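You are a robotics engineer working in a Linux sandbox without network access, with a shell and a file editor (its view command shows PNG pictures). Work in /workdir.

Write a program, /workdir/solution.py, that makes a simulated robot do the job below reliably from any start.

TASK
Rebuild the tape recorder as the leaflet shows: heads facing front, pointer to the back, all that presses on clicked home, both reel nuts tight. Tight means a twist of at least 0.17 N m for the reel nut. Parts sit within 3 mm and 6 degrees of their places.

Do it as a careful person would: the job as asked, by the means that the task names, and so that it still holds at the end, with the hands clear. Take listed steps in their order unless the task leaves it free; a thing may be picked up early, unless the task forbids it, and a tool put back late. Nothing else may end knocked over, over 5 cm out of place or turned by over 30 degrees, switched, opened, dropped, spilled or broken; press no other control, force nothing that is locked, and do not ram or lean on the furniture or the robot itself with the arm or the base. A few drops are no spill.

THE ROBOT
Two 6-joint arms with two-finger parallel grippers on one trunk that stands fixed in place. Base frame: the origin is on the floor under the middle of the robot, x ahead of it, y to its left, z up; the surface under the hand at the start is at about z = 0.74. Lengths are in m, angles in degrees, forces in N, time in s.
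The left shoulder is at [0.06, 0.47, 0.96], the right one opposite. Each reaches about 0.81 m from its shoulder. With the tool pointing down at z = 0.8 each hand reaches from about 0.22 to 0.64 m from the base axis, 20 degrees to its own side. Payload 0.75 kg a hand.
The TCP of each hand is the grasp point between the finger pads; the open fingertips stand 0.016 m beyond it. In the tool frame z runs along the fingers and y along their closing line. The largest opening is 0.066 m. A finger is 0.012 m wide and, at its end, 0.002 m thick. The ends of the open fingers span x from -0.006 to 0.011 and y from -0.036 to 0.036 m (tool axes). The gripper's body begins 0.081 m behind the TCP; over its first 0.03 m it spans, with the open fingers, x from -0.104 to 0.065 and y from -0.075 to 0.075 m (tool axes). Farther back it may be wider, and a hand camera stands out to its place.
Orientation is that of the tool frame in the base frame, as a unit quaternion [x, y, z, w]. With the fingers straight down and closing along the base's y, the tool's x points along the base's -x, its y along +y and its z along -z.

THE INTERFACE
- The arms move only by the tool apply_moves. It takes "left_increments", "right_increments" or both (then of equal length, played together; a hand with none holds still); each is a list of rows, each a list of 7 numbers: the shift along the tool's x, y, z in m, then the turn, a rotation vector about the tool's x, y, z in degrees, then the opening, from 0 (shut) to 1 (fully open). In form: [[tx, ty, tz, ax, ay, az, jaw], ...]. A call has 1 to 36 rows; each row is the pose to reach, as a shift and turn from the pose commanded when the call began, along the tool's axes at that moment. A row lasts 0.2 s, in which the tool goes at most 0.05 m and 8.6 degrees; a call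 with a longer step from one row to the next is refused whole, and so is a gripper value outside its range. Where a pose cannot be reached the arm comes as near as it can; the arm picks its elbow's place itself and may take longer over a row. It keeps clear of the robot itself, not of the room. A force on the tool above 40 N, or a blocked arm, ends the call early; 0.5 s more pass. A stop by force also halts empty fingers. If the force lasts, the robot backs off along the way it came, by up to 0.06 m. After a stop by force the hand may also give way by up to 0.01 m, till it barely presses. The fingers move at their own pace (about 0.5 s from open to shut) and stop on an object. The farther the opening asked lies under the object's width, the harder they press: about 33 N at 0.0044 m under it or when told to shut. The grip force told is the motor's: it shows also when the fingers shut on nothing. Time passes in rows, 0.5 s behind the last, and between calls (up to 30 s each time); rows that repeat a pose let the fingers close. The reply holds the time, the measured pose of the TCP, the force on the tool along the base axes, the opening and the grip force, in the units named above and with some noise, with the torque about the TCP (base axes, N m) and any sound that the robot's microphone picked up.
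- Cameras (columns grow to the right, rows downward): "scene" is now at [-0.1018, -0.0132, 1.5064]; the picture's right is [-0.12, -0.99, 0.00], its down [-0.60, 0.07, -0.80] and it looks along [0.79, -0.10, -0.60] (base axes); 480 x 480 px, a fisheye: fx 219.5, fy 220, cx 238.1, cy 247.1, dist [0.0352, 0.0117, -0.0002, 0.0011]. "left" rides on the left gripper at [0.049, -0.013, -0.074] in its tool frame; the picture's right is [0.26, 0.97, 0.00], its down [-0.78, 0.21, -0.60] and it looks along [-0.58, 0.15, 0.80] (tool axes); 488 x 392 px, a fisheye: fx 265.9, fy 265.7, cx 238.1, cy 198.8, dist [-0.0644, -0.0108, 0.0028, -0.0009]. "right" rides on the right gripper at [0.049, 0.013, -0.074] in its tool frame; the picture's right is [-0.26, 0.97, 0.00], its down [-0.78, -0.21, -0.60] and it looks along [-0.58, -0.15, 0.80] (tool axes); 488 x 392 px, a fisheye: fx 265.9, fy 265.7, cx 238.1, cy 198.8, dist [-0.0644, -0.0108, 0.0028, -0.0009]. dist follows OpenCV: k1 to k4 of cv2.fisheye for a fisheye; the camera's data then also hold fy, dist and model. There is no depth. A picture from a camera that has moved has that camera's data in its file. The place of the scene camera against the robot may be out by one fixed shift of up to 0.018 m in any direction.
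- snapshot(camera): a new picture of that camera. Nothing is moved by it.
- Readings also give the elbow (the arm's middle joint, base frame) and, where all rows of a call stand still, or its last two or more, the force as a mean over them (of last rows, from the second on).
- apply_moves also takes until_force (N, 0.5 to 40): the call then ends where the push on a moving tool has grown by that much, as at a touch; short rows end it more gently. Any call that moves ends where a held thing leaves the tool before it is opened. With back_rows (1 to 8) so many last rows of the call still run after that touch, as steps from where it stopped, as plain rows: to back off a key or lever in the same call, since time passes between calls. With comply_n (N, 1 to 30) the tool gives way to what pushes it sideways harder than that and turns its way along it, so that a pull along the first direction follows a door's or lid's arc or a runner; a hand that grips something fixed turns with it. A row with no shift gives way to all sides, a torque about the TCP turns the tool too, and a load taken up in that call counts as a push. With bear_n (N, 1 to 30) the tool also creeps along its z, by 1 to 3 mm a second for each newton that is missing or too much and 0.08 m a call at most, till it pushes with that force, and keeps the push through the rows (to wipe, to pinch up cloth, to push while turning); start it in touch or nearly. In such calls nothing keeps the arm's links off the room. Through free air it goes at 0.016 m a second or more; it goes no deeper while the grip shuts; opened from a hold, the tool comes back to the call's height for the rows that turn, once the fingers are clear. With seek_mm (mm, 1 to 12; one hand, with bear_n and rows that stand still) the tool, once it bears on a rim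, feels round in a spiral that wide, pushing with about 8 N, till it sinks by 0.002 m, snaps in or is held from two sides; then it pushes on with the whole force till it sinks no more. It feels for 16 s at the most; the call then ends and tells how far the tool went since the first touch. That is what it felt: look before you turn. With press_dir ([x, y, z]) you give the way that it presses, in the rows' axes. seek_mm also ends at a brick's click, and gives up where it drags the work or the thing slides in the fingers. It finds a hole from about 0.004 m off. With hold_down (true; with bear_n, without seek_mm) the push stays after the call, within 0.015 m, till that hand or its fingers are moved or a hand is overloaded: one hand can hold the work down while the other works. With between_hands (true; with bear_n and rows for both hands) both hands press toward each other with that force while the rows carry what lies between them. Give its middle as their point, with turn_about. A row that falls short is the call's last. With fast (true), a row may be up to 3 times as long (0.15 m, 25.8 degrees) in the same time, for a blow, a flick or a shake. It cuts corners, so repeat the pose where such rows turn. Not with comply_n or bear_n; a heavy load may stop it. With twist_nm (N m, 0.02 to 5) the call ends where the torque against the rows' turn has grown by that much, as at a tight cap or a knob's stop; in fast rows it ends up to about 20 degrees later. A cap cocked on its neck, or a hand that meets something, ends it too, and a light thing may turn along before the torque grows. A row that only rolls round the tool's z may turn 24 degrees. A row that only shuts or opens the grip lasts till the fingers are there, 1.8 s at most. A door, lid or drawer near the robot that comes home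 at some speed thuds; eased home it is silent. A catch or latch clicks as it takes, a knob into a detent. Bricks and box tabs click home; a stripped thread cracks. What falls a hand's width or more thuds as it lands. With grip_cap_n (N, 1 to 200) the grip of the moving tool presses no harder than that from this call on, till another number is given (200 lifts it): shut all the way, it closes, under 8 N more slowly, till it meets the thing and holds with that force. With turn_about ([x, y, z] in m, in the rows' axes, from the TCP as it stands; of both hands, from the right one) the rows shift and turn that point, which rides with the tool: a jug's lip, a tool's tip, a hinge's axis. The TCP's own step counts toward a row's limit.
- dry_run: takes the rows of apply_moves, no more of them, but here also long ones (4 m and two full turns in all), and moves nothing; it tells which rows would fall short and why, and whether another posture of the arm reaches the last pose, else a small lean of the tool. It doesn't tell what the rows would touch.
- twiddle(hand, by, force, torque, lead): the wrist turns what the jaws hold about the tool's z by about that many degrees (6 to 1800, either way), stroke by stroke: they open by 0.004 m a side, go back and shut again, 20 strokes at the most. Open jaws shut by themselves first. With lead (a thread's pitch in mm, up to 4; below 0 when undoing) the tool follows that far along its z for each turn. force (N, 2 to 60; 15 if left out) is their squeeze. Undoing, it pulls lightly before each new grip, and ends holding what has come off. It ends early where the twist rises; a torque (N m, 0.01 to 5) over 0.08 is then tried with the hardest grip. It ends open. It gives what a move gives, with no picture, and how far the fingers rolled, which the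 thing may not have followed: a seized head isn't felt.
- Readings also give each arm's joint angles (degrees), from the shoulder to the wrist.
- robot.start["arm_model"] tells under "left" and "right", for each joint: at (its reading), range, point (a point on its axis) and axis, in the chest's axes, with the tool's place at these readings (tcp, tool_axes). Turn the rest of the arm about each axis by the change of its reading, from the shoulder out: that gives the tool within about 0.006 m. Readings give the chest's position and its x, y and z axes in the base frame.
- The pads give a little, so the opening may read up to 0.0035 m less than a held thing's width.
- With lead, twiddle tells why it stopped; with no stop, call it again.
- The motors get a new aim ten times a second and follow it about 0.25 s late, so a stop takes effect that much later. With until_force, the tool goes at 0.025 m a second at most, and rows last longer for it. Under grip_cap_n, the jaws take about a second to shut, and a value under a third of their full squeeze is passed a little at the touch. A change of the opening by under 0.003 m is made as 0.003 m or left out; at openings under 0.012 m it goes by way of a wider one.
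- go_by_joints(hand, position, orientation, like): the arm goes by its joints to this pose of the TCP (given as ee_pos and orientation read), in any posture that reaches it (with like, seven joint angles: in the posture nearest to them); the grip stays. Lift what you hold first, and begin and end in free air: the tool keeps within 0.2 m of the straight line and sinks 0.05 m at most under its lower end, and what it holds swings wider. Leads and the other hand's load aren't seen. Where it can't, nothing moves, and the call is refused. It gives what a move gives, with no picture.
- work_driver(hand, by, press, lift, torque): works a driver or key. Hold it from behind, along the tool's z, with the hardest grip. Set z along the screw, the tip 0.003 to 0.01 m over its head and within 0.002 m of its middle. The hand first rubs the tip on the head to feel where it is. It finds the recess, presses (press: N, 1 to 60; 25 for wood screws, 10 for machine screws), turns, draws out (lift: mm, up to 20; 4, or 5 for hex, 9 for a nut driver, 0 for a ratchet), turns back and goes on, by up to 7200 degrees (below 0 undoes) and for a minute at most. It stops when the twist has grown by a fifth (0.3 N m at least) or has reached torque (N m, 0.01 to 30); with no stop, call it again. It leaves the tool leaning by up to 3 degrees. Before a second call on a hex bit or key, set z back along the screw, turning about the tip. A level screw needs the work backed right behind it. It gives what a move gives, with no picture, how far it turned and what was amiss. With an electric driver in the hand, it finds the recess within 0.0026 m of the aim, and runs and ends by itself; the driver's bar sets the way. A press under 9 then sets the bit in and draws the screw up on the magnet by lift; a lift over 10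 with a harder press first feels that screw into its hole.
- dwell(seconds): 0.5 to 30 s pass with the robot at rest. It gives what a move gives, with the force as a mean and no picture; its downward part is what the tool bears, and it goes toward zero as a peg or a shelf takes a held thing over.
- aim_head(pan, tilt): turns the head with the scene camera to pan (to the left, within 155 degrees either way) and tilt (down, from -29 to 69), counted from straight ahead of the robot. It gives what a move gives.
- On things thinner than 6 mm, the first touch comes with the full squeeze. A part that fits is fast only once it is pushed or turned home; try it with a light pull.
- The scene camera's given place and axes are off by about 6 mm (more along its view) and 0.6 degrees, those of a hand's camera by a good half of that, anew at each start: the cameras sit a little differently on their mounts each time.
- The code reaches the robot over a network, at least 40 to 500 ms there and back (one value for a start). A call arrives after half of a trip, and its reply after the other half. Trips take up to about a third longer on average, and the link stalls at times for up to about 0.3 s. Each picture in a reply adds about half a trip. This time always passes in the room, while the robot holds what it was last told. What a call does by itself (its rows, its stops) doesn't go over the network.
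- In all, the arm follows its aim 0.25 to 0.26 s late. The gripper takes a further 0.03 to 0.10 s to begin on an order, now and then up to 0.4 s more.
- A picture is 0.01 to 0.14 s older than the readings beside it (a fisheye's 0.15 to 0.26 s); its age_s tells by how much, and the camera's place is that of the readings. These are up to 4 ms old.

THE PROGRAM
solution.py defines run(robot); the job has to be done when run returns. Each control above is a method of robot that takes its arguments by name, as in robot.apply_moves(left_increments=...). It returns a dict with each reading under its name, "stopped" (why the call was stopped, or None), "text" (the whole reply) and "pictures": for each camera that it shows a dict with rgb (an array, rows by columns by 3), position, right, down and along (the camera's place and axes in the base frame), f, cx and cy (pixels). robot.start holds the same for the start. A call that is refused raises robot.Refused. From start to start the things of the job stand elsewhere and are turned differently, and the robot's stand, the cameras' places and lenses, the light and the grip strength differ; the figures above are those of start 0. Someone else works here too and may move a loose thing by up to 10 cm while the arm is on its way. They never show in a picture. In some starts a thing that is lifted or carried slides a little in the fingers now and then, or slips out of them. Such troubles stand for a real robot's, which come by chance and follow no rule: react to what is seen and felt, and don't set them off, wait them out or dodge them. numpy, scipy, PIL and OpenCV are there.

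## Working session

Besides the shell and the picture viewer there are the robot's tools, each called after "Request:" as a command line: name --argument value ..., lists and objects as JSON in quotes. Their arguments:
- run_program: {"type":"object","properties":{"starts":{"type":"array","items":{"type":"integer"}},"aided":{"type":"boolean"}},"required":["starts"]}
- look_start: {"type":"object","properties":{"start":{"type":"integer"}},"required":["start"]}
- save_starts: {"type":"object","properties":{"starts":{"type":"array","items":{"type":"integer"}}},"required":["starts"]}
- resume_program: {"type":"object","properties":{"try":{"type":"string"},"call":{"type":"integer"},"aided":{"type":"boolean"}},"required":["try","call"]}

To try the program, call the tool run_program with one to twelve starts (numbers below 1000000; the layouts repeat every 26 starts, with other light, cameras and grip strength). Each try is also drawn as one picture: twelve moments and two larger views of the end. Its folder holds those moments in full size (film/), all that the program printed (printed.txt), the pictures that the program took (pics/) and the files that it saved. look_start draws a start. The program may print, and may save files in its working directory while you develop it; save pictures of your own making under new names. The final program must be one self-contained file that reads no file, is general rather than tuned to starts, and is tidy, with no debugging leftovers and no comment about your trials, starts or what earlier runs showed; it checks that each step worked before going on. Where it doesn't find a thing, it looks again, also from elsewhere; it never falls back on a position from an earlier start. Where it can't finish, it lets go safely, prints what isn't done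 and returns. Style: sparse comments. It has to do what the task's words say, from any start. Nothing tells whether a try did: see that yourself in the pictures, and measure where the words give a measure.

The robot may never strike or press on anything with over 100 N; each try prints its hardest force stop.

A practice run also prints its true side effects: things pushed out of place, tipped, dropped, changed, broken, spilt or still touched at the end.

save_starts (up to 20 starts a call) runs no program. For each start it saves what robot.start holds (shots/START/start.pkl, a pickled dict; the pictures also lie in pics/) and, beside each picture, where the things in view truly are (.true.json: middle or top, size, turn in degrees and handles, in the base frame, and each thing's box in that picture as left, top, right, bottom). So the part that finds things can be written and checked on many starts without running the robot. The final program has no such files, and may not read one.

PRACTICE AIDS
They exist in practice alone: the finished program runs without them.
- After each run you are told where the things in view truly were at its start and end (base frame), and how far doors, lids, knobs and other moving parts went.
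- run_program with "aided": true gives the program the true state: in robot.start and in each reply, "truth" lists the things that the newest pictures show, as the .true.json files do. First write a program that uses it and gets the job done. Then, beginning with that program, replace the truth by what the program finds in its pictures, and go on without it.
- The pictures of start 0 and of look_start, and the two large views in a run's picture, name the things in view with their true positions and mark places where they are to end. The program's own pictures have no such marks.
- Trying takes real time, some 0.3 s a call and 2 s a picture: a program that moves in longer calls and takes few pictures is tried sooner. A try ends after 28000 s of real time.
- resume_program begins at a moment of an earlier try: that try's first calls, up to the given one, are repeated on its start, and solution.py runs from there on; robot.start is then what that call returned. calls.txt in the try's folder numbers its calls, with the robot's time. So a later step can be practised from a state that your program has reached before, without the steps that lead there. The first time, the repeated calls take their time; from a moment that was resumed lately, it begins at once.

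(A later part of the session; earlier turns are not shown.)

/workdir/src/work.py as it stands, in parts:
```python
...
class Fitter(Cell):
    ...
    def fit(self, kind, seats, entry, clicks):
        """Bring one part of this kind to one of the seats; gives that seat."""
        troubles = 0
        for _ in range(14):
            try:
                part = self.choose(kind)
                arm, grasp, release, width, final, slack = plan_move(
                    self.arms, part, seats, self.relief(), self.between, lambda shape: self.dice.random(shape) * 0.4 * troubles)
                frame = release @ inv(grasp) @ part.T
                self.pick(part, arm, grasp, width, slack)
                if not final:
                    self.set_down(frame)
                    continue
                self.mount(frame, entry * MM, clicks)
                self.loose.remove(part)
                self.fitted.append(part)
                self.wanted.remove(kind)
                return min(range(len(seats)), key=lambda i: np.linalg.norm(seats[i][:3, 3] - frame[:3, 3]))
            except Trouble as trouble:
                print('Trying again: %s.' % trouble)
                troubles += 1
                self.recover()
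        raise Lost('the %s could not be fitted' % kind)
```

View /workdir/v/a.png

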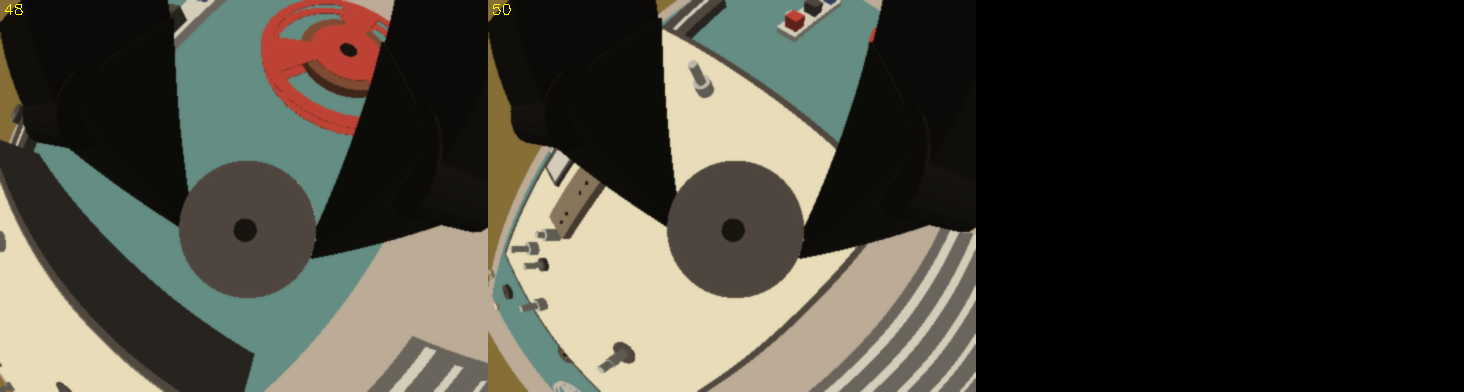

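Request:
run_program --starts '[0,11,2,13,26,37,28,38,52,54,55,64]' --aided true

```text
start 0: the program did not end by itself; ended at 81 s after 40 calls; force stops 0; side effects: none; picture: runs/010_start0/film.png
truly, at the start (base frame, m): guide roller middle [0.326, 0.126, 0.758], turned 139.0 degrees; guide roller middle [0.378, -0.23, 0.758], turned 173.0 degrees; rubber pinch roller middle [0.386, -0.134, 0.758], turned -13.0 degrees; reel platform middle [0.603, 0.327, 0.757], turned -5.0 degrees; reel platform middle [0.305, -0.246, 0.757], turned -42.0 degrees; red tape reel middle [0.542, 0.443, 0.765], turned -110.0 degrees; empty silver reel middle [0.543, -0.193, 0.765], turned -70.0 degrees; black erase head middle [0.447, 0.417, 0.759], turned 32.0 degrees; red record head middle [0.422, 0.377, 0.766], turned -90.0 degrees; blue play head middle [0.422, 0.453, 0.766], turned -90.0 degrees; head cover middle [0.291, 0.285, 0.758], turned -101.0 degrees; roller cap middle [0.527, -0.061, 0.756], turned 76.0 degrees; roller cap middle [0.311, 0.014, 0.756], turned -33.0 degrees; roller cap middle [0.448, -0.236, 0.756], turned -58.0 degrees; speed knob middle [0.264, 0.064, 0.751], turned 87.0 degrees; reel nut middle [0.332, -0.095, 0.758], turned -90.0 degrees
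truly, at the end (base frame, m): guide roller middle [0.378, -0.23, 0.758], turned 173.0 degrees; rubber pinch roller middle [0.386, -0.134, 0.758], turned -13.0 degrees; reel platform middle [0.603, 0.327, 0.757], turned -5.0 degrees; reel platform middle [0.305, -0.246, 0.757], turned -42.0 degrees; red tape reel middle [0.542, 0.443, 0.765], turned -110.0 degrees; empty silver reel middle [0.543, -0.193, 0.765], turned -70.0 degrees; black erase head middle [0.447, 0.417, 0.759], turned 32.0 degrees; red record head middle [0.422, 0.377, 0.766], turned -90.0 degrees; blue play head middle [0.422, 0.453, 0.766], turned -90.0 degrees; head cover middle [0.291, 0.285, 0.758], turned -101.0 degrees; roller cap middle [0.527, -0.061, 0.756], turned 76.0 degrees; roller cap middle [0.448, -0.236, 0.756], turned -58.0 degrees; speed knob middle [0.264, 0.064, 0.751], turned 87.0 degrees; reel nut middle [0.332, -0.095, 0.758], turned -90.0 degrees; reel nut middle [0.332, -0.157, 0.758], turned -90.0 degrees; tape recorder deck middle [0.477, 0.125, 0.803], turned -90.0 degrees

start 11: the program ran to its end; ended at 731 s after 329 calls; force stops 0; side effects: none; picture: runs/010_start11/film.png
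truly, at the start (base frame, m): guide roller middle [0.474, -0.187, 0.758], turned 129.0 degrees; guide roller middle [0.341, -0.174, 0.758], turned 94.0 degrees; rubber pinch roller middle [0.695, -0.14, 0.747], turned -43.0 degrees; reel platform middle [0.346, 0.224, 0.757], turned -14.0 degrees; reel platform middle [0.346, 0.03, 0.757], turned -148.0 degrees; red tape reel middle [0.592, 0.393, 0.765], turned -110.0 degrees; empty silver reel middle [0.593, -0.243, 0.765], turned -70.0 degrees; black erase head middle [0.446, 0.365, 0.759], turned -131.0 degrees; red record head middle [0.454, 0.306, 0.759], turned -133.0 degrees; blue play head middle [0.452, 0.431, 0.759], turned 30.0 degrees; head cover middle [0.406, 0.43, 0.758], turned -93.0 degrees; roller cap middle [0.44, -0.311, 0.756], turned 145.0 degrees; roller cap middle [0.407, -0.168, 0.756], turned -45.0 degrees; speed knob middle [0.493, 0.449, 0.76], turned 100.0 degrees; reel nut middle [0.363, -0.134, 0.758], turned 58.0 degrees; reel nut middle [0.382, -0.207, 0.758], turned -90.0 degrees
truly, at the end (base frame, m): guide roller middle [0.474, -0.187, 0.758], turned 129.0 degrees; guide roller middle [0.341, -0.174, 0.758], turned 94.0 degrees; rubber pinch roller middle [0.695, -0.14, 0.747], turned -43.0 degrees; reel platform middle [0.346, 0.224, 0.757], turned -14.0 degrees; reel platform middle [0.346, 0.03, 0.757], turned -148.0 degrees; red tape reel middle [0.592, 0.393, 0.765], turned -110.0 degrees; empty silver reel middle [0.593, -0.242, 0.765], turned -70.0 degrees; head cover middle [0.475, 0.083, 0.845], turned -90.0 degrees; roller cap middle [0.44, -0.311, 0.756], turned 145.0 degrees; roller cap middle [0.677, -0.356, 0.745], turned -93.0 degrees; roller cap middle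 [0.407, -0.168, 0.756], turned -45.0 degrees; speed knob middle [0.493, 0.449, 0.76], turned 100.0 degrees; reel nut middle [0.363, -0.134, 0.758], turned 58.0 degrees; reel nut middle [0.382, -0.207, 0.758], turned -90.0 degrees
real 1755 cpu 106 calls 329

start 2: the program ran to its end; ended at 569 s after 243 calls; force stops 0; side effects: none; picture: runs/010_start2/film.png
truly, at the start (base frame, m): guide roller middle [0.373, -0.125, 0.758], turned 89.0 degrees; guide roller middle [0.375, -0.308, 0.758], turned -63.0 degrees; rubber pinch roller middle [0.319, -0.187, 0.754], turned 98.0 degrees; reel platform middle [0.653, 0.237, 0.757], turned -86.0 degrees; reel platform middle [0.706, -0.148, 0.746], turned 137.0 degrees; red tape reel middle [0.593, 0.343, 0.765], turned -110.0 degrees; empty silver reel middle [0.593, -0.293, 0.765], turned -70.0 degrees; black erase head middle [0.472, 0.315, 0.766], turned -90.0 degrees; red record head middle [0.472, 0.277, 0.766], turned -90.0 degrees; blue play head middle [0.472, 0.353, 0.766], turned -90.0 degrees; head cover middle [0.374, 0.147, 0.758], turned 87.0 degrees; roller cap middle [0.318, 0.022, 0.747], turned 81.0 degrees; roller cap middle [0.303, -0.122, 0.745], turned 77.0 degrees; roller cap middle [0.492, -0.332, 0.756], turned 25.0 degrees; speed knob middle [0.31, 0.268, 0.751], turned -99.0 degrees; reel nut middle [0.4, -0.184, 0.758], turned 97.0 degrees
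truly, at the end (base frame, m): guide roller middle [0.373, -0.125, 0.758], turned 89.0 degrees; guide roller middle [0.375, -0.308, 0.758], turned -63.0 degrees; rubber pinch roller middle [0.319, -0.188, 0.754], turned 98.0 degrees; reel platform middle [0.653, 0.237, 0.757], turned -86.0 degrees; reel platform middle [0.706, -0.148, 0.746], turned 137.0 degrees; red tape reel middle [0.593, 0.342, 0.765], turned -110.0 degrees; empty silver reel middle [0.593, -0.293, 0.765], turned -70.0 degrees; head cover middle [0.475, 0.033, 0.845], turned -90.0 degrees; roller cap middle [0.318, 0.022, 0.747], turned 81.0 degrees; roller cap middle [0.303, -0.122, 0.745], turned 77.0 degrees; speed knob middle [0.31, 0.268, 0.751], turned -99.0 degrees; reel nut middle [0.4, -0.184, 0.758], turned 97.0 degrees; reel nut middle [0.398, -0.252, 0.758], turned -94.0 degrees
real 1366 cpu 72 calls 243

start 13: the program ran to its end; ended at 2221 s after 517 calls; force stops 0; side effects: none; picture: runs/010_start13/film.png
truly, at the start (base frame, m): guide roller middle [0.465, -0.14, 0.758], turned 33.0 degrees; guide roller middle [0.309, 0.005, 0.75], turned -89.0 degrees; rubber pinch roller middle [0.694, -0.129, 0.747], turned 170.0 degrees; reel platform middle [0.355, 0.133, 0.757], turned 81.0 degrees; reel platform middle [0.584, -0.125, 0.757], turned -144.0 degrees; red tape reel middle [0.593, 0.393, 0.765], turned -110.0 degrees; empty silver reel middle [0.593, -0.243, 0.765], turned -70.0 degrees; black erase head middle [0.472, 0.365, 0.766], turned -90.0 degrees; red record head middle [0.445, 0.326, 0.759], turned -68.0 degrees; blue play head middle [0.472, 0.403, 0.766], turned -90.0 degrees; head cover middle [0.368, 0.421, 0.758],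 turned -27.0 degrees; roller cap middle [0.389, 0.186, 0.756], turned -97.0 degrees; roller cap middle [0.318, -0.049, 0.745], turned 27.0 degrees; roller cap middle [0.454, -0.277, 0.756], turned -52.0 degrees; speed knob middle [0.356, 0.258, 0.76], turned 32.0 degrees; reel nut middle [0.382, -0.145, 0.758], turned -90.0 degrees
truly, at the end (base frame, m): guide roller middle [0.465, -0.14, 0.758], turned 33.0 degrees; rubber pinch roller middle [0.694, -0.129, 0.747], turned 170.0 degrees; reel platform middle [0.375, 0.11, 0.757], turned 81.0 degrees; reel platform middle [0.584, -0.125, 0.757], turned -144.0 degrees; red tape reel middle [0.593, 0.393, 0.765], turned -110.0 degrees; empty silver reel middle [0.593, -0.243, 0.765], turned -70.0 degrees; head cover middle [0.482, 0.077, 0.845], turned -90.0 degrees; roller cap middle [0.389, 0.186, 0.756], turned -97.0 degrees; roller cap middle [0.318, -0.049, 0.745], turned 27.0 degrees; speed knob middle [0.356, 0.258, 0.76], turned 32.0 degrees; reel nut middle [0.382, -0.145, 0.758], turned -90.0 degrees; reel nut middle [0.396, -0.222, 0.758], turned 179.0 degrees
real 2990 cpu 659 calls 517

start 26: the program ran to its end; ended at 1960 s after 579 calls; force stops 0; side effects: none; picture: runs/010_start26/film.png
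truly, at the start (base frame, m): guide roller middle [0.326, 0.126, 0.758], turned 139.0 degrees; guide roller middle [0.378, -0.23, 0.758], turned 173.0 degrees; rubber pinch roller middle [0.386, -0.134, 0.758], turned -13.0 degrees; reel platform middle [0.603, 0.327, 0.757], turned -5.0 degrees; reel platform middle [0.305, -0.246, 0.757], turned -42.0 degrees; red tape reel middle [0.542, 0.443, 0.765], turned -110.0 degrees; empty silver reel middle [0.543, -0.193, 0.765], turned -70.0 degrees; black erase head middle [0.447, 0.417, 0.759], turned 32.0 degrees; red record head middle [0.422, 0.377, 0.766], turned -90.0 degrees; blue play head middle [0.422, 0.453, 0.766], turned -90.0 degrees; head cover middle [0.291, 0.285, 0.758], turned -101.0 degrees; roller cap middle [0.527, -0.061, 0.756], turned 76.0 degrees; roller cap middle [0.311, 0.014, 0.756], turned -33.0 degrees; roller cap middle [0.448, -0.236, 0.756], turned -58.0 degrees; speed knob middle [0.264, 0.064, 0.751], turned 87.0 degrees; reel nut middle [0.332, -0.095, 0.758], turned -90.0 degrees
truly, at the end (base frame, m): guide roller middle [0.447, 0.241, 0.838], turned 118.0 degrees; guide roller middle [0.447, 0.01, 0.838], turned 36.0 degrees; reel platform middle [0.603, 0.328, 0.757], turned -5.0 degrees; reel platform middle [0.306, -0.246, 0.757], turned -42.0 degrees; red tape reel middle [0.543, 0.443, 0.765], turned -110.0 degrees; empty silver reel middle [0.543, -0.192, 0.765], turned -70.0 degrees; black erase head middle [0.447, 0.417, 0.759], turned 32.0 degrees; red record head middle [0.422, 0.377, 0.766], turned -90.0 degrees; blue play head middle [0.422, 0.453, 0.766], turned -90.0 degrees; head cover middle [0.291, 0.285, 0.758], turned -101.0 degrees; speed knob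 middle [0.308, -0.069, 0.76], turned -168.0 degrees; reel nut middle [0.332, -0.095, 0.758], turned -90.0 degrees; reel nut middle [0.332, -0.157, 0.758], turned -90.0 degrees; tape recorder deck middle [0.477, 0.126, 0.803], turned -90.0 degrees; teal job board middle [0.447, 0.125, 0.753], turned -90.0 degrees
real 3178 cpu 749 calls 579

start 37: the program ran to its end; ended at 762 s after 332 calls; force stops 0; side effects: none; picture: runs/010_start37/film.png
truly, at the start (base frame, m): guide roller middle [0.474, -0.187, 0.758], turned 129.0 degrees; guide roller middle [0.341, -0.174, 0.758], turned 94.0 degrees; rubber pinch roller middle [0.695, -0.14, 0.747], turned -43.0 degrees; reel platform middle [0.346, 0.224, 0.757], turned -14.0 degrees; reel platform middle [0.346, 0.03, 0.757], turned -148.0 degrees; red tape reel middle [0.593, 0.393, 0.765], turned -110.0 degrees; empty silver reel middle [0.593, -0.243, 0.765], turned -70.0 degrees; black erase head middle [0.446, 0.364, 0.759], turned -131.0 degrees; red record head middle [0.454, 0.305, 0.759], turned -133.0 degrees; head cover middle [0.406, 0.43, 0.758], turned -93.0 degrees; roller cap middle [0.44, -0.311, 0.756], turned 145.0 degrees; roller cap middle [0.407, -0.168, 0.756], turned -45.0 degrees; reel nut middle [0.363, -0.134, 0.758], turned 58.0 degrees; reel nut middle [0.382, -0.207, 0.758], turned -90.0 degrees; tape recorder deck middle [0.527, 0.075, 0.803], turned -90.0 degrees; teal job board middle [0.497, 0.075, 0.753], turned -90.0 degrees
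truly, at the end (base frame, m): guide roller middle [0.497, 0.191, 0.838], turned 90.0 degrees; rubber pinch roller middle [0.459, -0.005, 0.838], turned -53.0 degrees; reel platform middle [0.346, 0.224, 0.757], turned -14.0 degrees; reel platform middle [0.346, 0.03, 0.757], turned -148.0 degrees; red tape reel middle [0.593, 0.393, 0.765], turned -110.0 degrees; empty silver reel middle [0.593, -0.243, 0.765], turned -70.0 degrees; red record head middle [0.455, 0.305, 0.759], turned -123.0 degrees; head cover middle [0.406, 0.43, 0.758], turned -93.0 degrees; roller cap middle [0.459, -0.005, 0.851], turned -27.0 degrees; roller cap middle [0.497, 0.191, 0.851], turned -120.0 degrees; speed knob middle [0.441, 0.187, 0.831], turned -91.0 degrees; reel nut middle [0.363, -0.134, 0.758], turned 58.0 degrees; reel nut middle [0.382, -0.207, 0.758], turned -90.0 degrees
real 1427 cpu 145 calls 332

start 28: the program ran to its end; ended at 1570 s after 560 calls; force stops 0; side effects: none; picture: runs/010_start28/film.png
truly, at the start (base frame, m): guide roller middle [0.373, -0.125, 0.758], turned 89.0 degrees; guide roller middle [0.375, -0.308, 0.758], turned -63.0 degrees; rubber pinch roller middle [0.319, -0.187, 0.754], turned 98.0 degrees; reel platform middle [0.653, 0.237, 0.757], turned -86.0 degrees; reel platform middle [0.706, -0.148, 0.746], turned 137.0 degrees; red tape reel middle [0.593, 0.343, 0.765], turned -110.0 degrees; empty silver reel middle [0.593, -0.293, 0.765], turned -70.0 degrees; black erase head middle [0.472, 0.315, 0.766], turned -90.0 degrees; red record head middle [0.472, 0.277, 0.766], turned -90.0 degrees; head cover middle [0.374, 0.147, 0.758], turned 87.0 degrees; roller cap middle [0.318, 0.022, 0.747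], turned 81.0 degrees; roller cap middle [0.303, -0.122, 0.745], turned 77.0 degrees; roller cap middle [0.492, -0.332, 0.756], turned 25.0 degrees; speed knob middle [0.31, 0.268, 0.751], turned -99.0 degrees; reel nut middle [0.4, -0.184, 0.758], turned 97.0 degrees; reel nut middle [0.398, -0.252, 0.758], turned -94.0 degrees
truly, at the end (base frame, m): guide roller middle [0.51, 0.157, 0.826], turned -38.0 degrees; rubber pinch roller middle [0.459, -0.055, 0.838], turned -108.0 degrees; reel platform middle [0.653, 0.237, 0.757], turned -86.0 degrees; reel platform middle [0.706, -0.148, 0.746], turned 137.0 degrees; red tape reel middle [0.593, 0.343, 0.765], turned -110.0 degrees; empty silver reel middle [0.593, -0.293, 0.765], turned -70.0 degrees; black erase head middle [0.472, 0.315, 0.766], turned -90.0 degrees; red record head middle [0.472, 0.277, 0.766], turned -90.0 degrees; blue play head middle [0.472, 0.353, 0.766], turned -90.0 degrees; head cover middle [0.374, 0.147, 0.758], turned 87.0 degrees; roller cap middle [0.516, 0.141, 0.824], turned 68.0 degrees; roller cap middle [0.459, -0.055, 0.851], turned 64.0 degrees; speed knob middle [0.441, 0.137, 0.831], turned -90.0 degrees; reel nut middle [0.4, -0.184, 0.758], turned 97.0 degrees; reel nut middle [0.398, -0.252, 0.758], turned -94.0 degrees
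real 2500 cpu 410 calls 560

start 38: the program ran to its end; ended at 641 s after 279 calls; force stops 0; side effects: none; picture: runs/010_start38/film.png
truly, at the start (base frame, m): guide roller middle [0.344, -0.081, 0.758], turned 79.0 degrees; guide roller middle [0.447, -0.315, 0.758], turned -55.0 degrees; rubber pinch roller middle [0.318, -0.278, 0.753], turned -116.0 degrees; reel platform middle [0.47, 0.341, 0.752], turned -57.0 degrees; reel platform middle [0.333, -0.417, 0.757], turned 0.0 degrees; red tape reel middle [0.593, 0.243, 0.765], turned -110.0 degrees; empty silver reel middle [0.593, -0.393, 0.765], turned -70.0 degrees; black erase head middle [0.472, 0.215, 0.766], turned -90.0 degrees; red record head middle [0.472, 0.177, 0.766], turned -90.0 degrees; blue play head middle [0.456, 0.276, 0.759], turned -78.0 degrees; head cover middle [0.362, 0.162, 0.758], turned -23.0 degrees; roller cap middle [0.428, -0.402, 0.756], turned -78.0 degrees; roller cap middle [0.305, -0.222, 0.745], turned 9.0 degrees; speed knob middle [0.692, 0.249, 0.749], turned -78.0 degrees; reel nut middle [0.382, -0.295, 0.758], turned -90.0 degrees; reel nut middle [0.387, -0.368, 0.758], turned 112.0 degrees
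truly, at the end (base frame, m): guide roller middle [0.497, 0.041, 0.838], turned 112.0 degrees; guide roller middle [0.497, -0.191, 0.838], turned -50.0 degrees; rubber pinch roller middle [0.459, -0.155, 0.838], turned -151.0 degrees; reel platform middle [0.47, 0.341, 0.752], turned -56.0 degrees; reel platform middle [0.333, -0.417, 0.757], turned -1.0 degrees; red tape reel middle [0.593, 0.243, 0.765], turned -110.0 degrees; empty silver reel middle [0.593, -0.393, 0.765], turned -70.0 degrees; black erase head middle [0.472, 0.215, 0.766], turned -90.0 degrees; red record head middle [0.472, 0.177, 0.766], turned -90.0 degrees; blue play head middle [0.456, 0.276, 0.759], turned -78.0 degrees; head cover middle [0.362, 0.162, 0.758], turned -24.0 degrees; roller cap middle [0.497, -0.191, 0.851], turned -66.0 degrees; roller cap middle [0.459, -0.155, 0.853], turned 126.0 degrees; roller cap middle [0.497, 0.041, 0.851], turned -84.0 degrees; speed knob middle [0.441, 0.037, 0.831], turned -90.0 degrees; reel nut middle [0.382, -0.295, 0.758], turned -90.0 degrees
real 1274 cpu 113 calls 279

start 52: the program ran to its end; ended at 424 s after 179 calls; force stops 0; side effects: none; picture: runs/010_start52/film.png
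truly, at the start (base frame, m): guide roller middle [0.326, 0.126, 0.758], turned 139.0 degrees; guide roller middle [0.378, -0.23, 0.758], turned 173.0 degrees; rubber pinch roller middle [0.386, -0.134, 0.758], turned -13.0 degrees; reel platform middle [0.603, 0.327, 0.757], turned -5.0 degrees; reel platform middle [0.305, -0.246, 0.757], turned -42.0 degrees; red tape reel middle [0.542, 0.443, 0.765], turned -110.0 degrees; empty silver reel middle [0.543, -0.193, 0.765], turned -70.0 degrees; black erase head middle [0.447, 0.417, 0.759], turned 32.0 degrees; red record head middle [0.422, 0.377, 0.766], turned -90.0 degrees; blue play head middle [0.422, 0.453, 0.766], turned -90.0 degrees; head cover middle [0.291, 0.285, 0.758], turned -101.0 degrees; roller cap middle [0.527, -0.061, 0.756], turned 76.0 degrees; roller cap middle [0.311, 0.014, 0.756], turned -33.0 degrees; speed knob middle [0.264, 0.064, 0.751], turned 87.0 degrees; reel nut middle [0.332, -0.095, 0.758], turned -90.0 degrees; reel nut middle [0.332, -0.157, 0.758], turned -90.0 degrees
truly, at the end (base frame, m): guide roller middle [0.378, -0.23, 0.758], turned 173.0 degrees; rubber pinch roller middle [0.386, -0.134, 0.758], turned -13.0 degrees; reel platform middle [0.529, 0.193, 0.827], turned -56.0 degrees; reel platform middle [0.529, 0.058, 0.827], turned 166.0 degrees; red tape reel middle [0.529, 0.193, 0.838], turned -120.0 degrees; empty silver reel middle [0.528, 0.058, 0.838], turned 29.0 degrees; black erase head middle [0.447, 0.417, 0.759], turned 32.0 degrees; head cover middle [0.291, 0.285, 0.758], turned -101.0 degrees; roller cap middle [0.448, -0.236, 0.756], turned -58.0 degrees; speed knob middle [0.264, 0.064, 0.751], turned 87.0 degrees; reel nut middle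 [0.332, -0.095, 0.758], turned -90.0 degrees; reel nut middle [0.332, -0.157, 0.758], turned -90.0 degrees; tape recorder deck middle [0.477, 0.125, 0.803], turned -90.0 degrees; teal job board middle [0.447, 0.125, 0.753], turned -90.0 degrees
real 1010 cpu 91 calls 179

start 54: the program ran to its end; ended at 424 s after 198 calls; force stops 0; side effects: none; picture: runs/010_start54/film.png
truly, at the start (base frame, m): guide roller middle [0.373, -0.125, 0.758], turned 89.0 degrees; guide roller middle [0.375, -0.308, 0.758], turned -63.0 degrees; rubber pinch roller middle [0.319, -0.187, 0.754], turned 98.0 degrees; reel platform middle [0.653, 0.237, 0.757], turned -86.0 degrees; reel platform middle [0.706, -0.148, 0.746], turned 137.0 degrees; red tape reel middle [0.593, 0.343, 0.765], turned -110.0 degrees; empty silver reel middle [0.593, -0.293, 0.765], turned -70.0 degrees; black erase head middle [0.472, 0.315, 0.766], turned -90.0 degrees; red record head middle [0.472, 0.277, 0.766], turned -90.0 degrees; blue play head middle [0.472, 0.353, 0.766], turned -90.0 degrees; head cover middle [0.374, 0.147, 0.758], turned 87.0 degrees; roller cap middle [0.318, 0.022, 0.747], turned 81.0 degrees; roller cap middle [0.303, -0.122, 0.745], turned 77.0 degrees; roller cap middle [0.492, -0.332, 0.756], turned 25.0 degrees; speed knob middle [0.31, 0.268, 0.751], turned -99.0 degrees; reel nut middle [0.4, -0.184, 0.758], turned 97.0 degrees
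truly, at the end (base frame, m): guide roller middle [0.373, -0.125, 0.758], turned 89.0 degrees; guide roller middle [0.375, -0.308, 0.758], turned -63.0 degrees; rubber pinch roller middle [0.319, -0.187, 0.754], turned 98.0 degrees; reel platform middle [0.579, -0.043, 0.827], turned 164.0 degrees; red tape reel middle [0.58, 0.093, 0.838], turned -45.0 degrees; empty silver reel middle [0.58, -0.043, 0.838], turned -90.0 degrees; black erase head middle [0.472, 0.315, 0.766], turned -90.0 degrees; blue play head middle [0.472, 0.353, 0.766], turned -90.0 degrees; head cover middle [0.374, 0.147, 0.758], turned 87.0 degrees; roller cap middle [0.318, 0.022, 0.747], turned 81.0 degrees; roller cap middle [0.303, -0.122, 0.745], turned 77.0 degrees; roller cap middle [0.492, -0.332, 0.756], turned 25.0 degrees; speed knob middle [0.31, 0.268, 0.751], turned -99.0 degrees; reel nut middle [0.4, -0.184, 0.758], turned 97.0 degrees; reel nut middle [0.398, -0.252, 0.758], turned -94.0 degrees
real 956 cpu 117 calls 198

start 55: the program ran to its end; ended at 365 s after 179 calls; force stops 0; side effects: none; picture: runs/010_start55/film.png
truly, at the start (base frame, m): guide roller middle [0.414, -0.205, 0.758], turned -157.0 degrees; guide roller middle [0.382, -0.07, 0.758], turned 125.0 degrees; rubber pinch roller middle [0.526, -0.248, 0.758], turned -112.0 degrees; reel platform middle [0.602, 0.179, 0.757], turned -90.0 degrees; reel platform middle [0.684, -0.23, 0.753], turned 179.0 degrees; red tape reel middle [0.592, 0.293, 0.765], turned -110.0 degrees; empty silver reel middle [0.593, -0.343, 0.765], turned -70.0 degrees; black erase head middle [0.472, 0.265, 0.766], turned -90.0 degrees; red record head middle [0.472, 0.227, 0.766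], turned -90.0 degrees; blue play head middle [0.472, 0.303, 0.766], turned -90.0 degrees; head cover middle [0.37, 0.151, 0.758], turned 97.0 degrees; roller cap middle [0.363, -0.013, 0.756], turned 12.0 degrees; roller cap middle [0.302, -0.37, 0.745], turned -134.0 degrees; roller cap middle [0.358, -0.401, 0.756], turned 123.0 degrees; speed knob middle [0.304, 0.121, 0.749], turned 177.0 degrees; reel nut middle [0.37, -0.227, 0.758], turned 127.0 degrees
truly, at the end (base frame, m): guide roller middle [0.414, -0.205, 0.758], turned -157.0 degrees; guide roller middle [0.382, -0.07, 0.758], turned 125.0 degrees; rubber pinch roller middle [0.526, -0.248, 0.758], turned -112.0 degrees; reel platform middle [0.579, -0.093, 0.827], turned -115.0 degrees; red tape reel middle [0.58, 0.043, 0.838], turned -90.0 degrees; empty silver reel middle [0.58, -0.093, 0.838], turned -135.0 degrees; black erase head middle [0.472, 0.265, 0.766], turned -90.0 degrees; red record head middle [0.472, 0.227, 0.766], turned -90.0 degrees; blue play head middle [0.472, 0.303, 0.766], turned -90.0 degrees; head cover middle [0.37, 0.151, 0.758], turned 97.0 degrees; roller cap middle [0.363, -0.013, 0.756], turned 12.0 degrees; roller cap middle [0.302, -0.37, 0.745], turned -134.0 degrees; roller cap middle [0.358, -0.401, 0.756], turned 123.0 degrees; speed knob middle [0.304, 0.121, 0.749], turned 177.0 degrees; reel nut middle [0.37, -0.227, 0.758], turned 127.0 degrees; reel nut middle [0.382, -0.307, 0.758], turned -90.0 degrees
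real 861 cpu 88 calls 179

start 64: the program did not end by itself; ended at 63 s after 35 calls; force stops 0; side effects: none; picture: runs/010_start64/film.png
truly, at the start (base frame, m): guide roller middle [0.344, -0.081, 0.758], turned 79.0 degrees; guide roller middle [0.447, -0.315, 0.758], turned -55.0 degrees; rubber pinch roller middle [0.318, -0.278, 0.753], turned -116.0 degrees; reel platform middle [0.47, 0.341, 0.752], turned -57.0 degrees; reel platform middle [0.333, -0.417, 0.757], turned 0.0 degrees; red tape reel middle [0.593, 0.243, 0.765], turned -110.0 degrees; empty silver reel middle [0.593, -0.393, 0.765], turned -70.0 degrees; black erase head middle [0.472, 0.215, 0.766], turned -90.0 degrees; red record head middle [0.472, 0.177, 0.766], turned -90.0 degrees; blue play head middle [0.456, 0.276, 0.759], turned -78.0 degrees; head cover middle [0.362, 0.162, 0.758], turned -23.0 degrees; roller cap middle [0.428, -0.402, 0.756], turned -78.0 degrees; roller cap middle [0.305, -0.222, 0.745], turned 9.0 degrees; speed knob middle [0.692, 0.249, 0.749], turned -78.0 degrees; reel nut middle [0.382, -0.295, 0.758], turned -90.0 degrees; reel nut middle [0.387, -0.368, 0.758], turned 112.0 degrees
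truly, at the end (base frame, m): guide roller middle [0.344, -0.081, 0.758], turned 79.0 degrees; guide roller middle [0.447, -0.315, 0.758], turned -55.0 degrees; rubber pinch roller middle [0.318, -0.278, 0.753], turned -116.0 degrees; reel platform middle [0.47, 0.341, 0.752], turned -57.0 degrees; reel platform middle [0.333, -0.417, 0.757], turned 0.0 degrees; red tape reel middle [0.593, 0.243, 0.765], turned -110.0 degrees; empty silver reel middle [0.593, -0.393, 0.765], turned -70.0 degrees; black erase head middle [0.472, 0.215, 0.766], turned -90.0 degrees; red record head middle [0.472, 0.177, 0.766], turned -90.0 degrees; blue play head middle [0.456, 0.276, 0.759], turned -78.0 degrees; head cover middle [0.362, 0.162, 0.758], turned -23.0 degrees; roller cap middle [0.428, -0.402, 0.756], turned -78.0 degrees; roller cap middle [0.658, -0.301, 0.756], turned -5.0 degrees; speed knob middle [0.692, 0.249, 0.749], turned -78.0 degrees; reel nut middle [0.382, -0.295, 0.758], turned -90.0 degrees; reel nut middle [0.387, -0.368, 0.758], turned 112.0 degrees
```

```bash
cd /workdir; for s in 0 64; do tail -3 runs/010_start$s/out.txt | cut -c1-200; cat runs/010_start$s/printed.txt | tail -5; tail -2 runs/010_start$s/calls.txt | cut -c1-200; done; for s in 11 2 13 26 37 28 38 52 54 55; do echo "#### $s"; grep -h "Trying\|LOST\|MOUNTED\|=====" runs/010_start$s/out.txt | sed 's/F \[.*//' | uniq -c | cut -c1-110 | tr '\n' ';' | sed 's/  */ /g; s/1 ===== /\n/g; s/Trying again: //g; s/; 1 /; /g'; echo; done; free -m
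```

```text
39 t80 l travel miss [ 0.9 -0.2  1.5 -0.3 -0.2  0.4] F [ 7. -0. -3.] open 65.9 
40 look l sup 0.88 corr [-0.8 -0.3 -0.2 -0.1 -0.1 -0. ]
      found 2494 lead 0.15 black head at [-29.2 292.5   7.7] yaw -153 tilt 90 TRUE off [-0.3 -0.5 -0. ] yaw 122 tilt 90
39 80.4 s apply_moves
40 81.3 s snapshot
33 look r sup 0.91 corr [ 0.4 -2.7  1.4 -0.  -0.3 -0.1]
34 t63 r travel miss [ 0.7 -0.7 -0.   0.4 -0.1  0.1] F [ 9.  2. -0.] open 66.0 
35 look r sup 0.82 corr [-1.   0.4 -0.3  0.1  0.1  0.1]
34 63.2 s apply_moves
35 63.3 s snapshot
#### 11
 
black head; 83 t196 l MOUNTED black head clicked True ; 
red head; 190 t436 r MOUNTED red head clicked True ; 
blue head; 297 t669 r MOUNTED blue head clicked True ; 
cover; 328 t726 l MOUNTED cover clicked True ;
#### 2
 
black head; 70 t165 l MOUNTED black head clicked True ; 
red head; 141 t333 l MOUNTED red head clicked True ; 
blue head; 174 t410 l MOUNTED blue head clicked True ; 
cover; 242 t562 l MOUNTED cover clicked True ;
#### 13
 
black head; 66 t166 l MOUNTED black head clicked True ; 
red head; 13 no hand can take the red head to its place.; LOST the red head could not be fitted; 
blue head; 134 t356 l MOUNTED blue head clicked True ; 
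cover; the cover is not on its seat.; 8 the cover is not where it was.; LOST the cover is nowhere to be seen;
#### 26
 
pinch roller; 79 t168 r MOUNTED pinch roller clicked False ; 
guide roller; 107 t237 l MOUNTED guide roller clicked False ; 
guide roller; 137 t311 r MOUNTED guide roller clicked False ; 
cap; 166 t381 l MOUNTED cap clicked True ; 
cap; the cap is not on its seat.; the cap does not go onto its post.; left hand cannot reach.; 349 t824 l MOUNTED cap clicked True ; 
cap; LOST the cap cannot be made out; 
knob; 2 the fingers did not get round the knob.; 9 the knob is not where it was.; LOST the knob could not be fitted;
#### 37
 
pinch roller; 80 t185 r MOUNTED pinch roller clicked False ; 
guide roller; 109 t255 r MOUNTED guide roller clicked False ; 
guide roller; 193 t484 l MOUNTED guide roller clicked False ; 
cap; 217 t526 r MOUNTED cap clicked True ; 
cap; 243 t575 r MOUNTED cap clicked True ; 
cap; 296 t685 l MOUNTED cap clicked True ; 
knob; 331 t757 l MOUNTED knob clicked True ;
#### 28
 
pinch roller; the fingers did not get round the pinch roller.; 90 t232 r MOUNTED pinch roller clicked False ; 
guide roller; 116 t290 r MOUNTED guide roller clicked False ; 
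guide roller; the guide roller is not where it was.; 177 t460 l MOUNTED guide roller clicked False ; 
cap; the cap is not on its seat.; 252 t613 r MOUNTED cap clicked True ; 
cap; 278 t674 r MOUNTED cap clicked True ; 
cap; 5 the cap is not where it was.; the cap is not on its seat.; 3 the cap is not where it was.; the fingers did not get round the cap.; 4 the cap is not where it was.; LOST the cap could not be fitted; 
knob; 559 t1565 l MOUNTED knob clicked True ;
#### 38
 
pinch roller; 61 t142 r MOUNTED pinch roller clicked False ; 
guide roller; 87 t196 r MOUNTED guide roller clicked False ; 
guide roller; 115 t258 l MOUNTED guide roller clicked False ; 
cap; 143 t314 r MOUNTED cap clicked True ; 
cap; 169 t374 r MOUNTED cap clicked True ; 
cap; 234 t534 r MOUNTED cap clicked True ; 
knob; 277 t631 l MOUNTED knob clicked True ;
#### 52
 
platform; 81 t180 l MOUNTED platform clicked False ; 
platform; 124 t273 l MOUNTED platform clicked False ; 
red reel; 148 t335 l MOUNTED red reel clicked False ; 
silver reel; 178 t416 r MOUNTED silver reel clicked False ;
#### 54
 
platform; 77 t164 r MOUNTED platform clicked False ; 
platform; the platform is not where it was.; 138 t300 l MOUNTED platform clicked False ; 
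red reel; 169 t358 l MOUNTED red reel clicked False ; 
silver reel; 197 t417 r MOUNTED silver reel clicked False ;
#### 55
 
platform; 78 t160 l MOUNTED platform clicked False ; 
platform; 122 t245 r MOUNTED platform clicked False ; 
red reel; 150 t304 l MOUNTED red reel clicked False ; 
silver reel; 178 t359 r MOUNTED silver reel clicked False ;
               total        used        free      shared  buff/cache   available
Mem:            3984         353        3325          13         527        3630
Swap:              0           0           0
```

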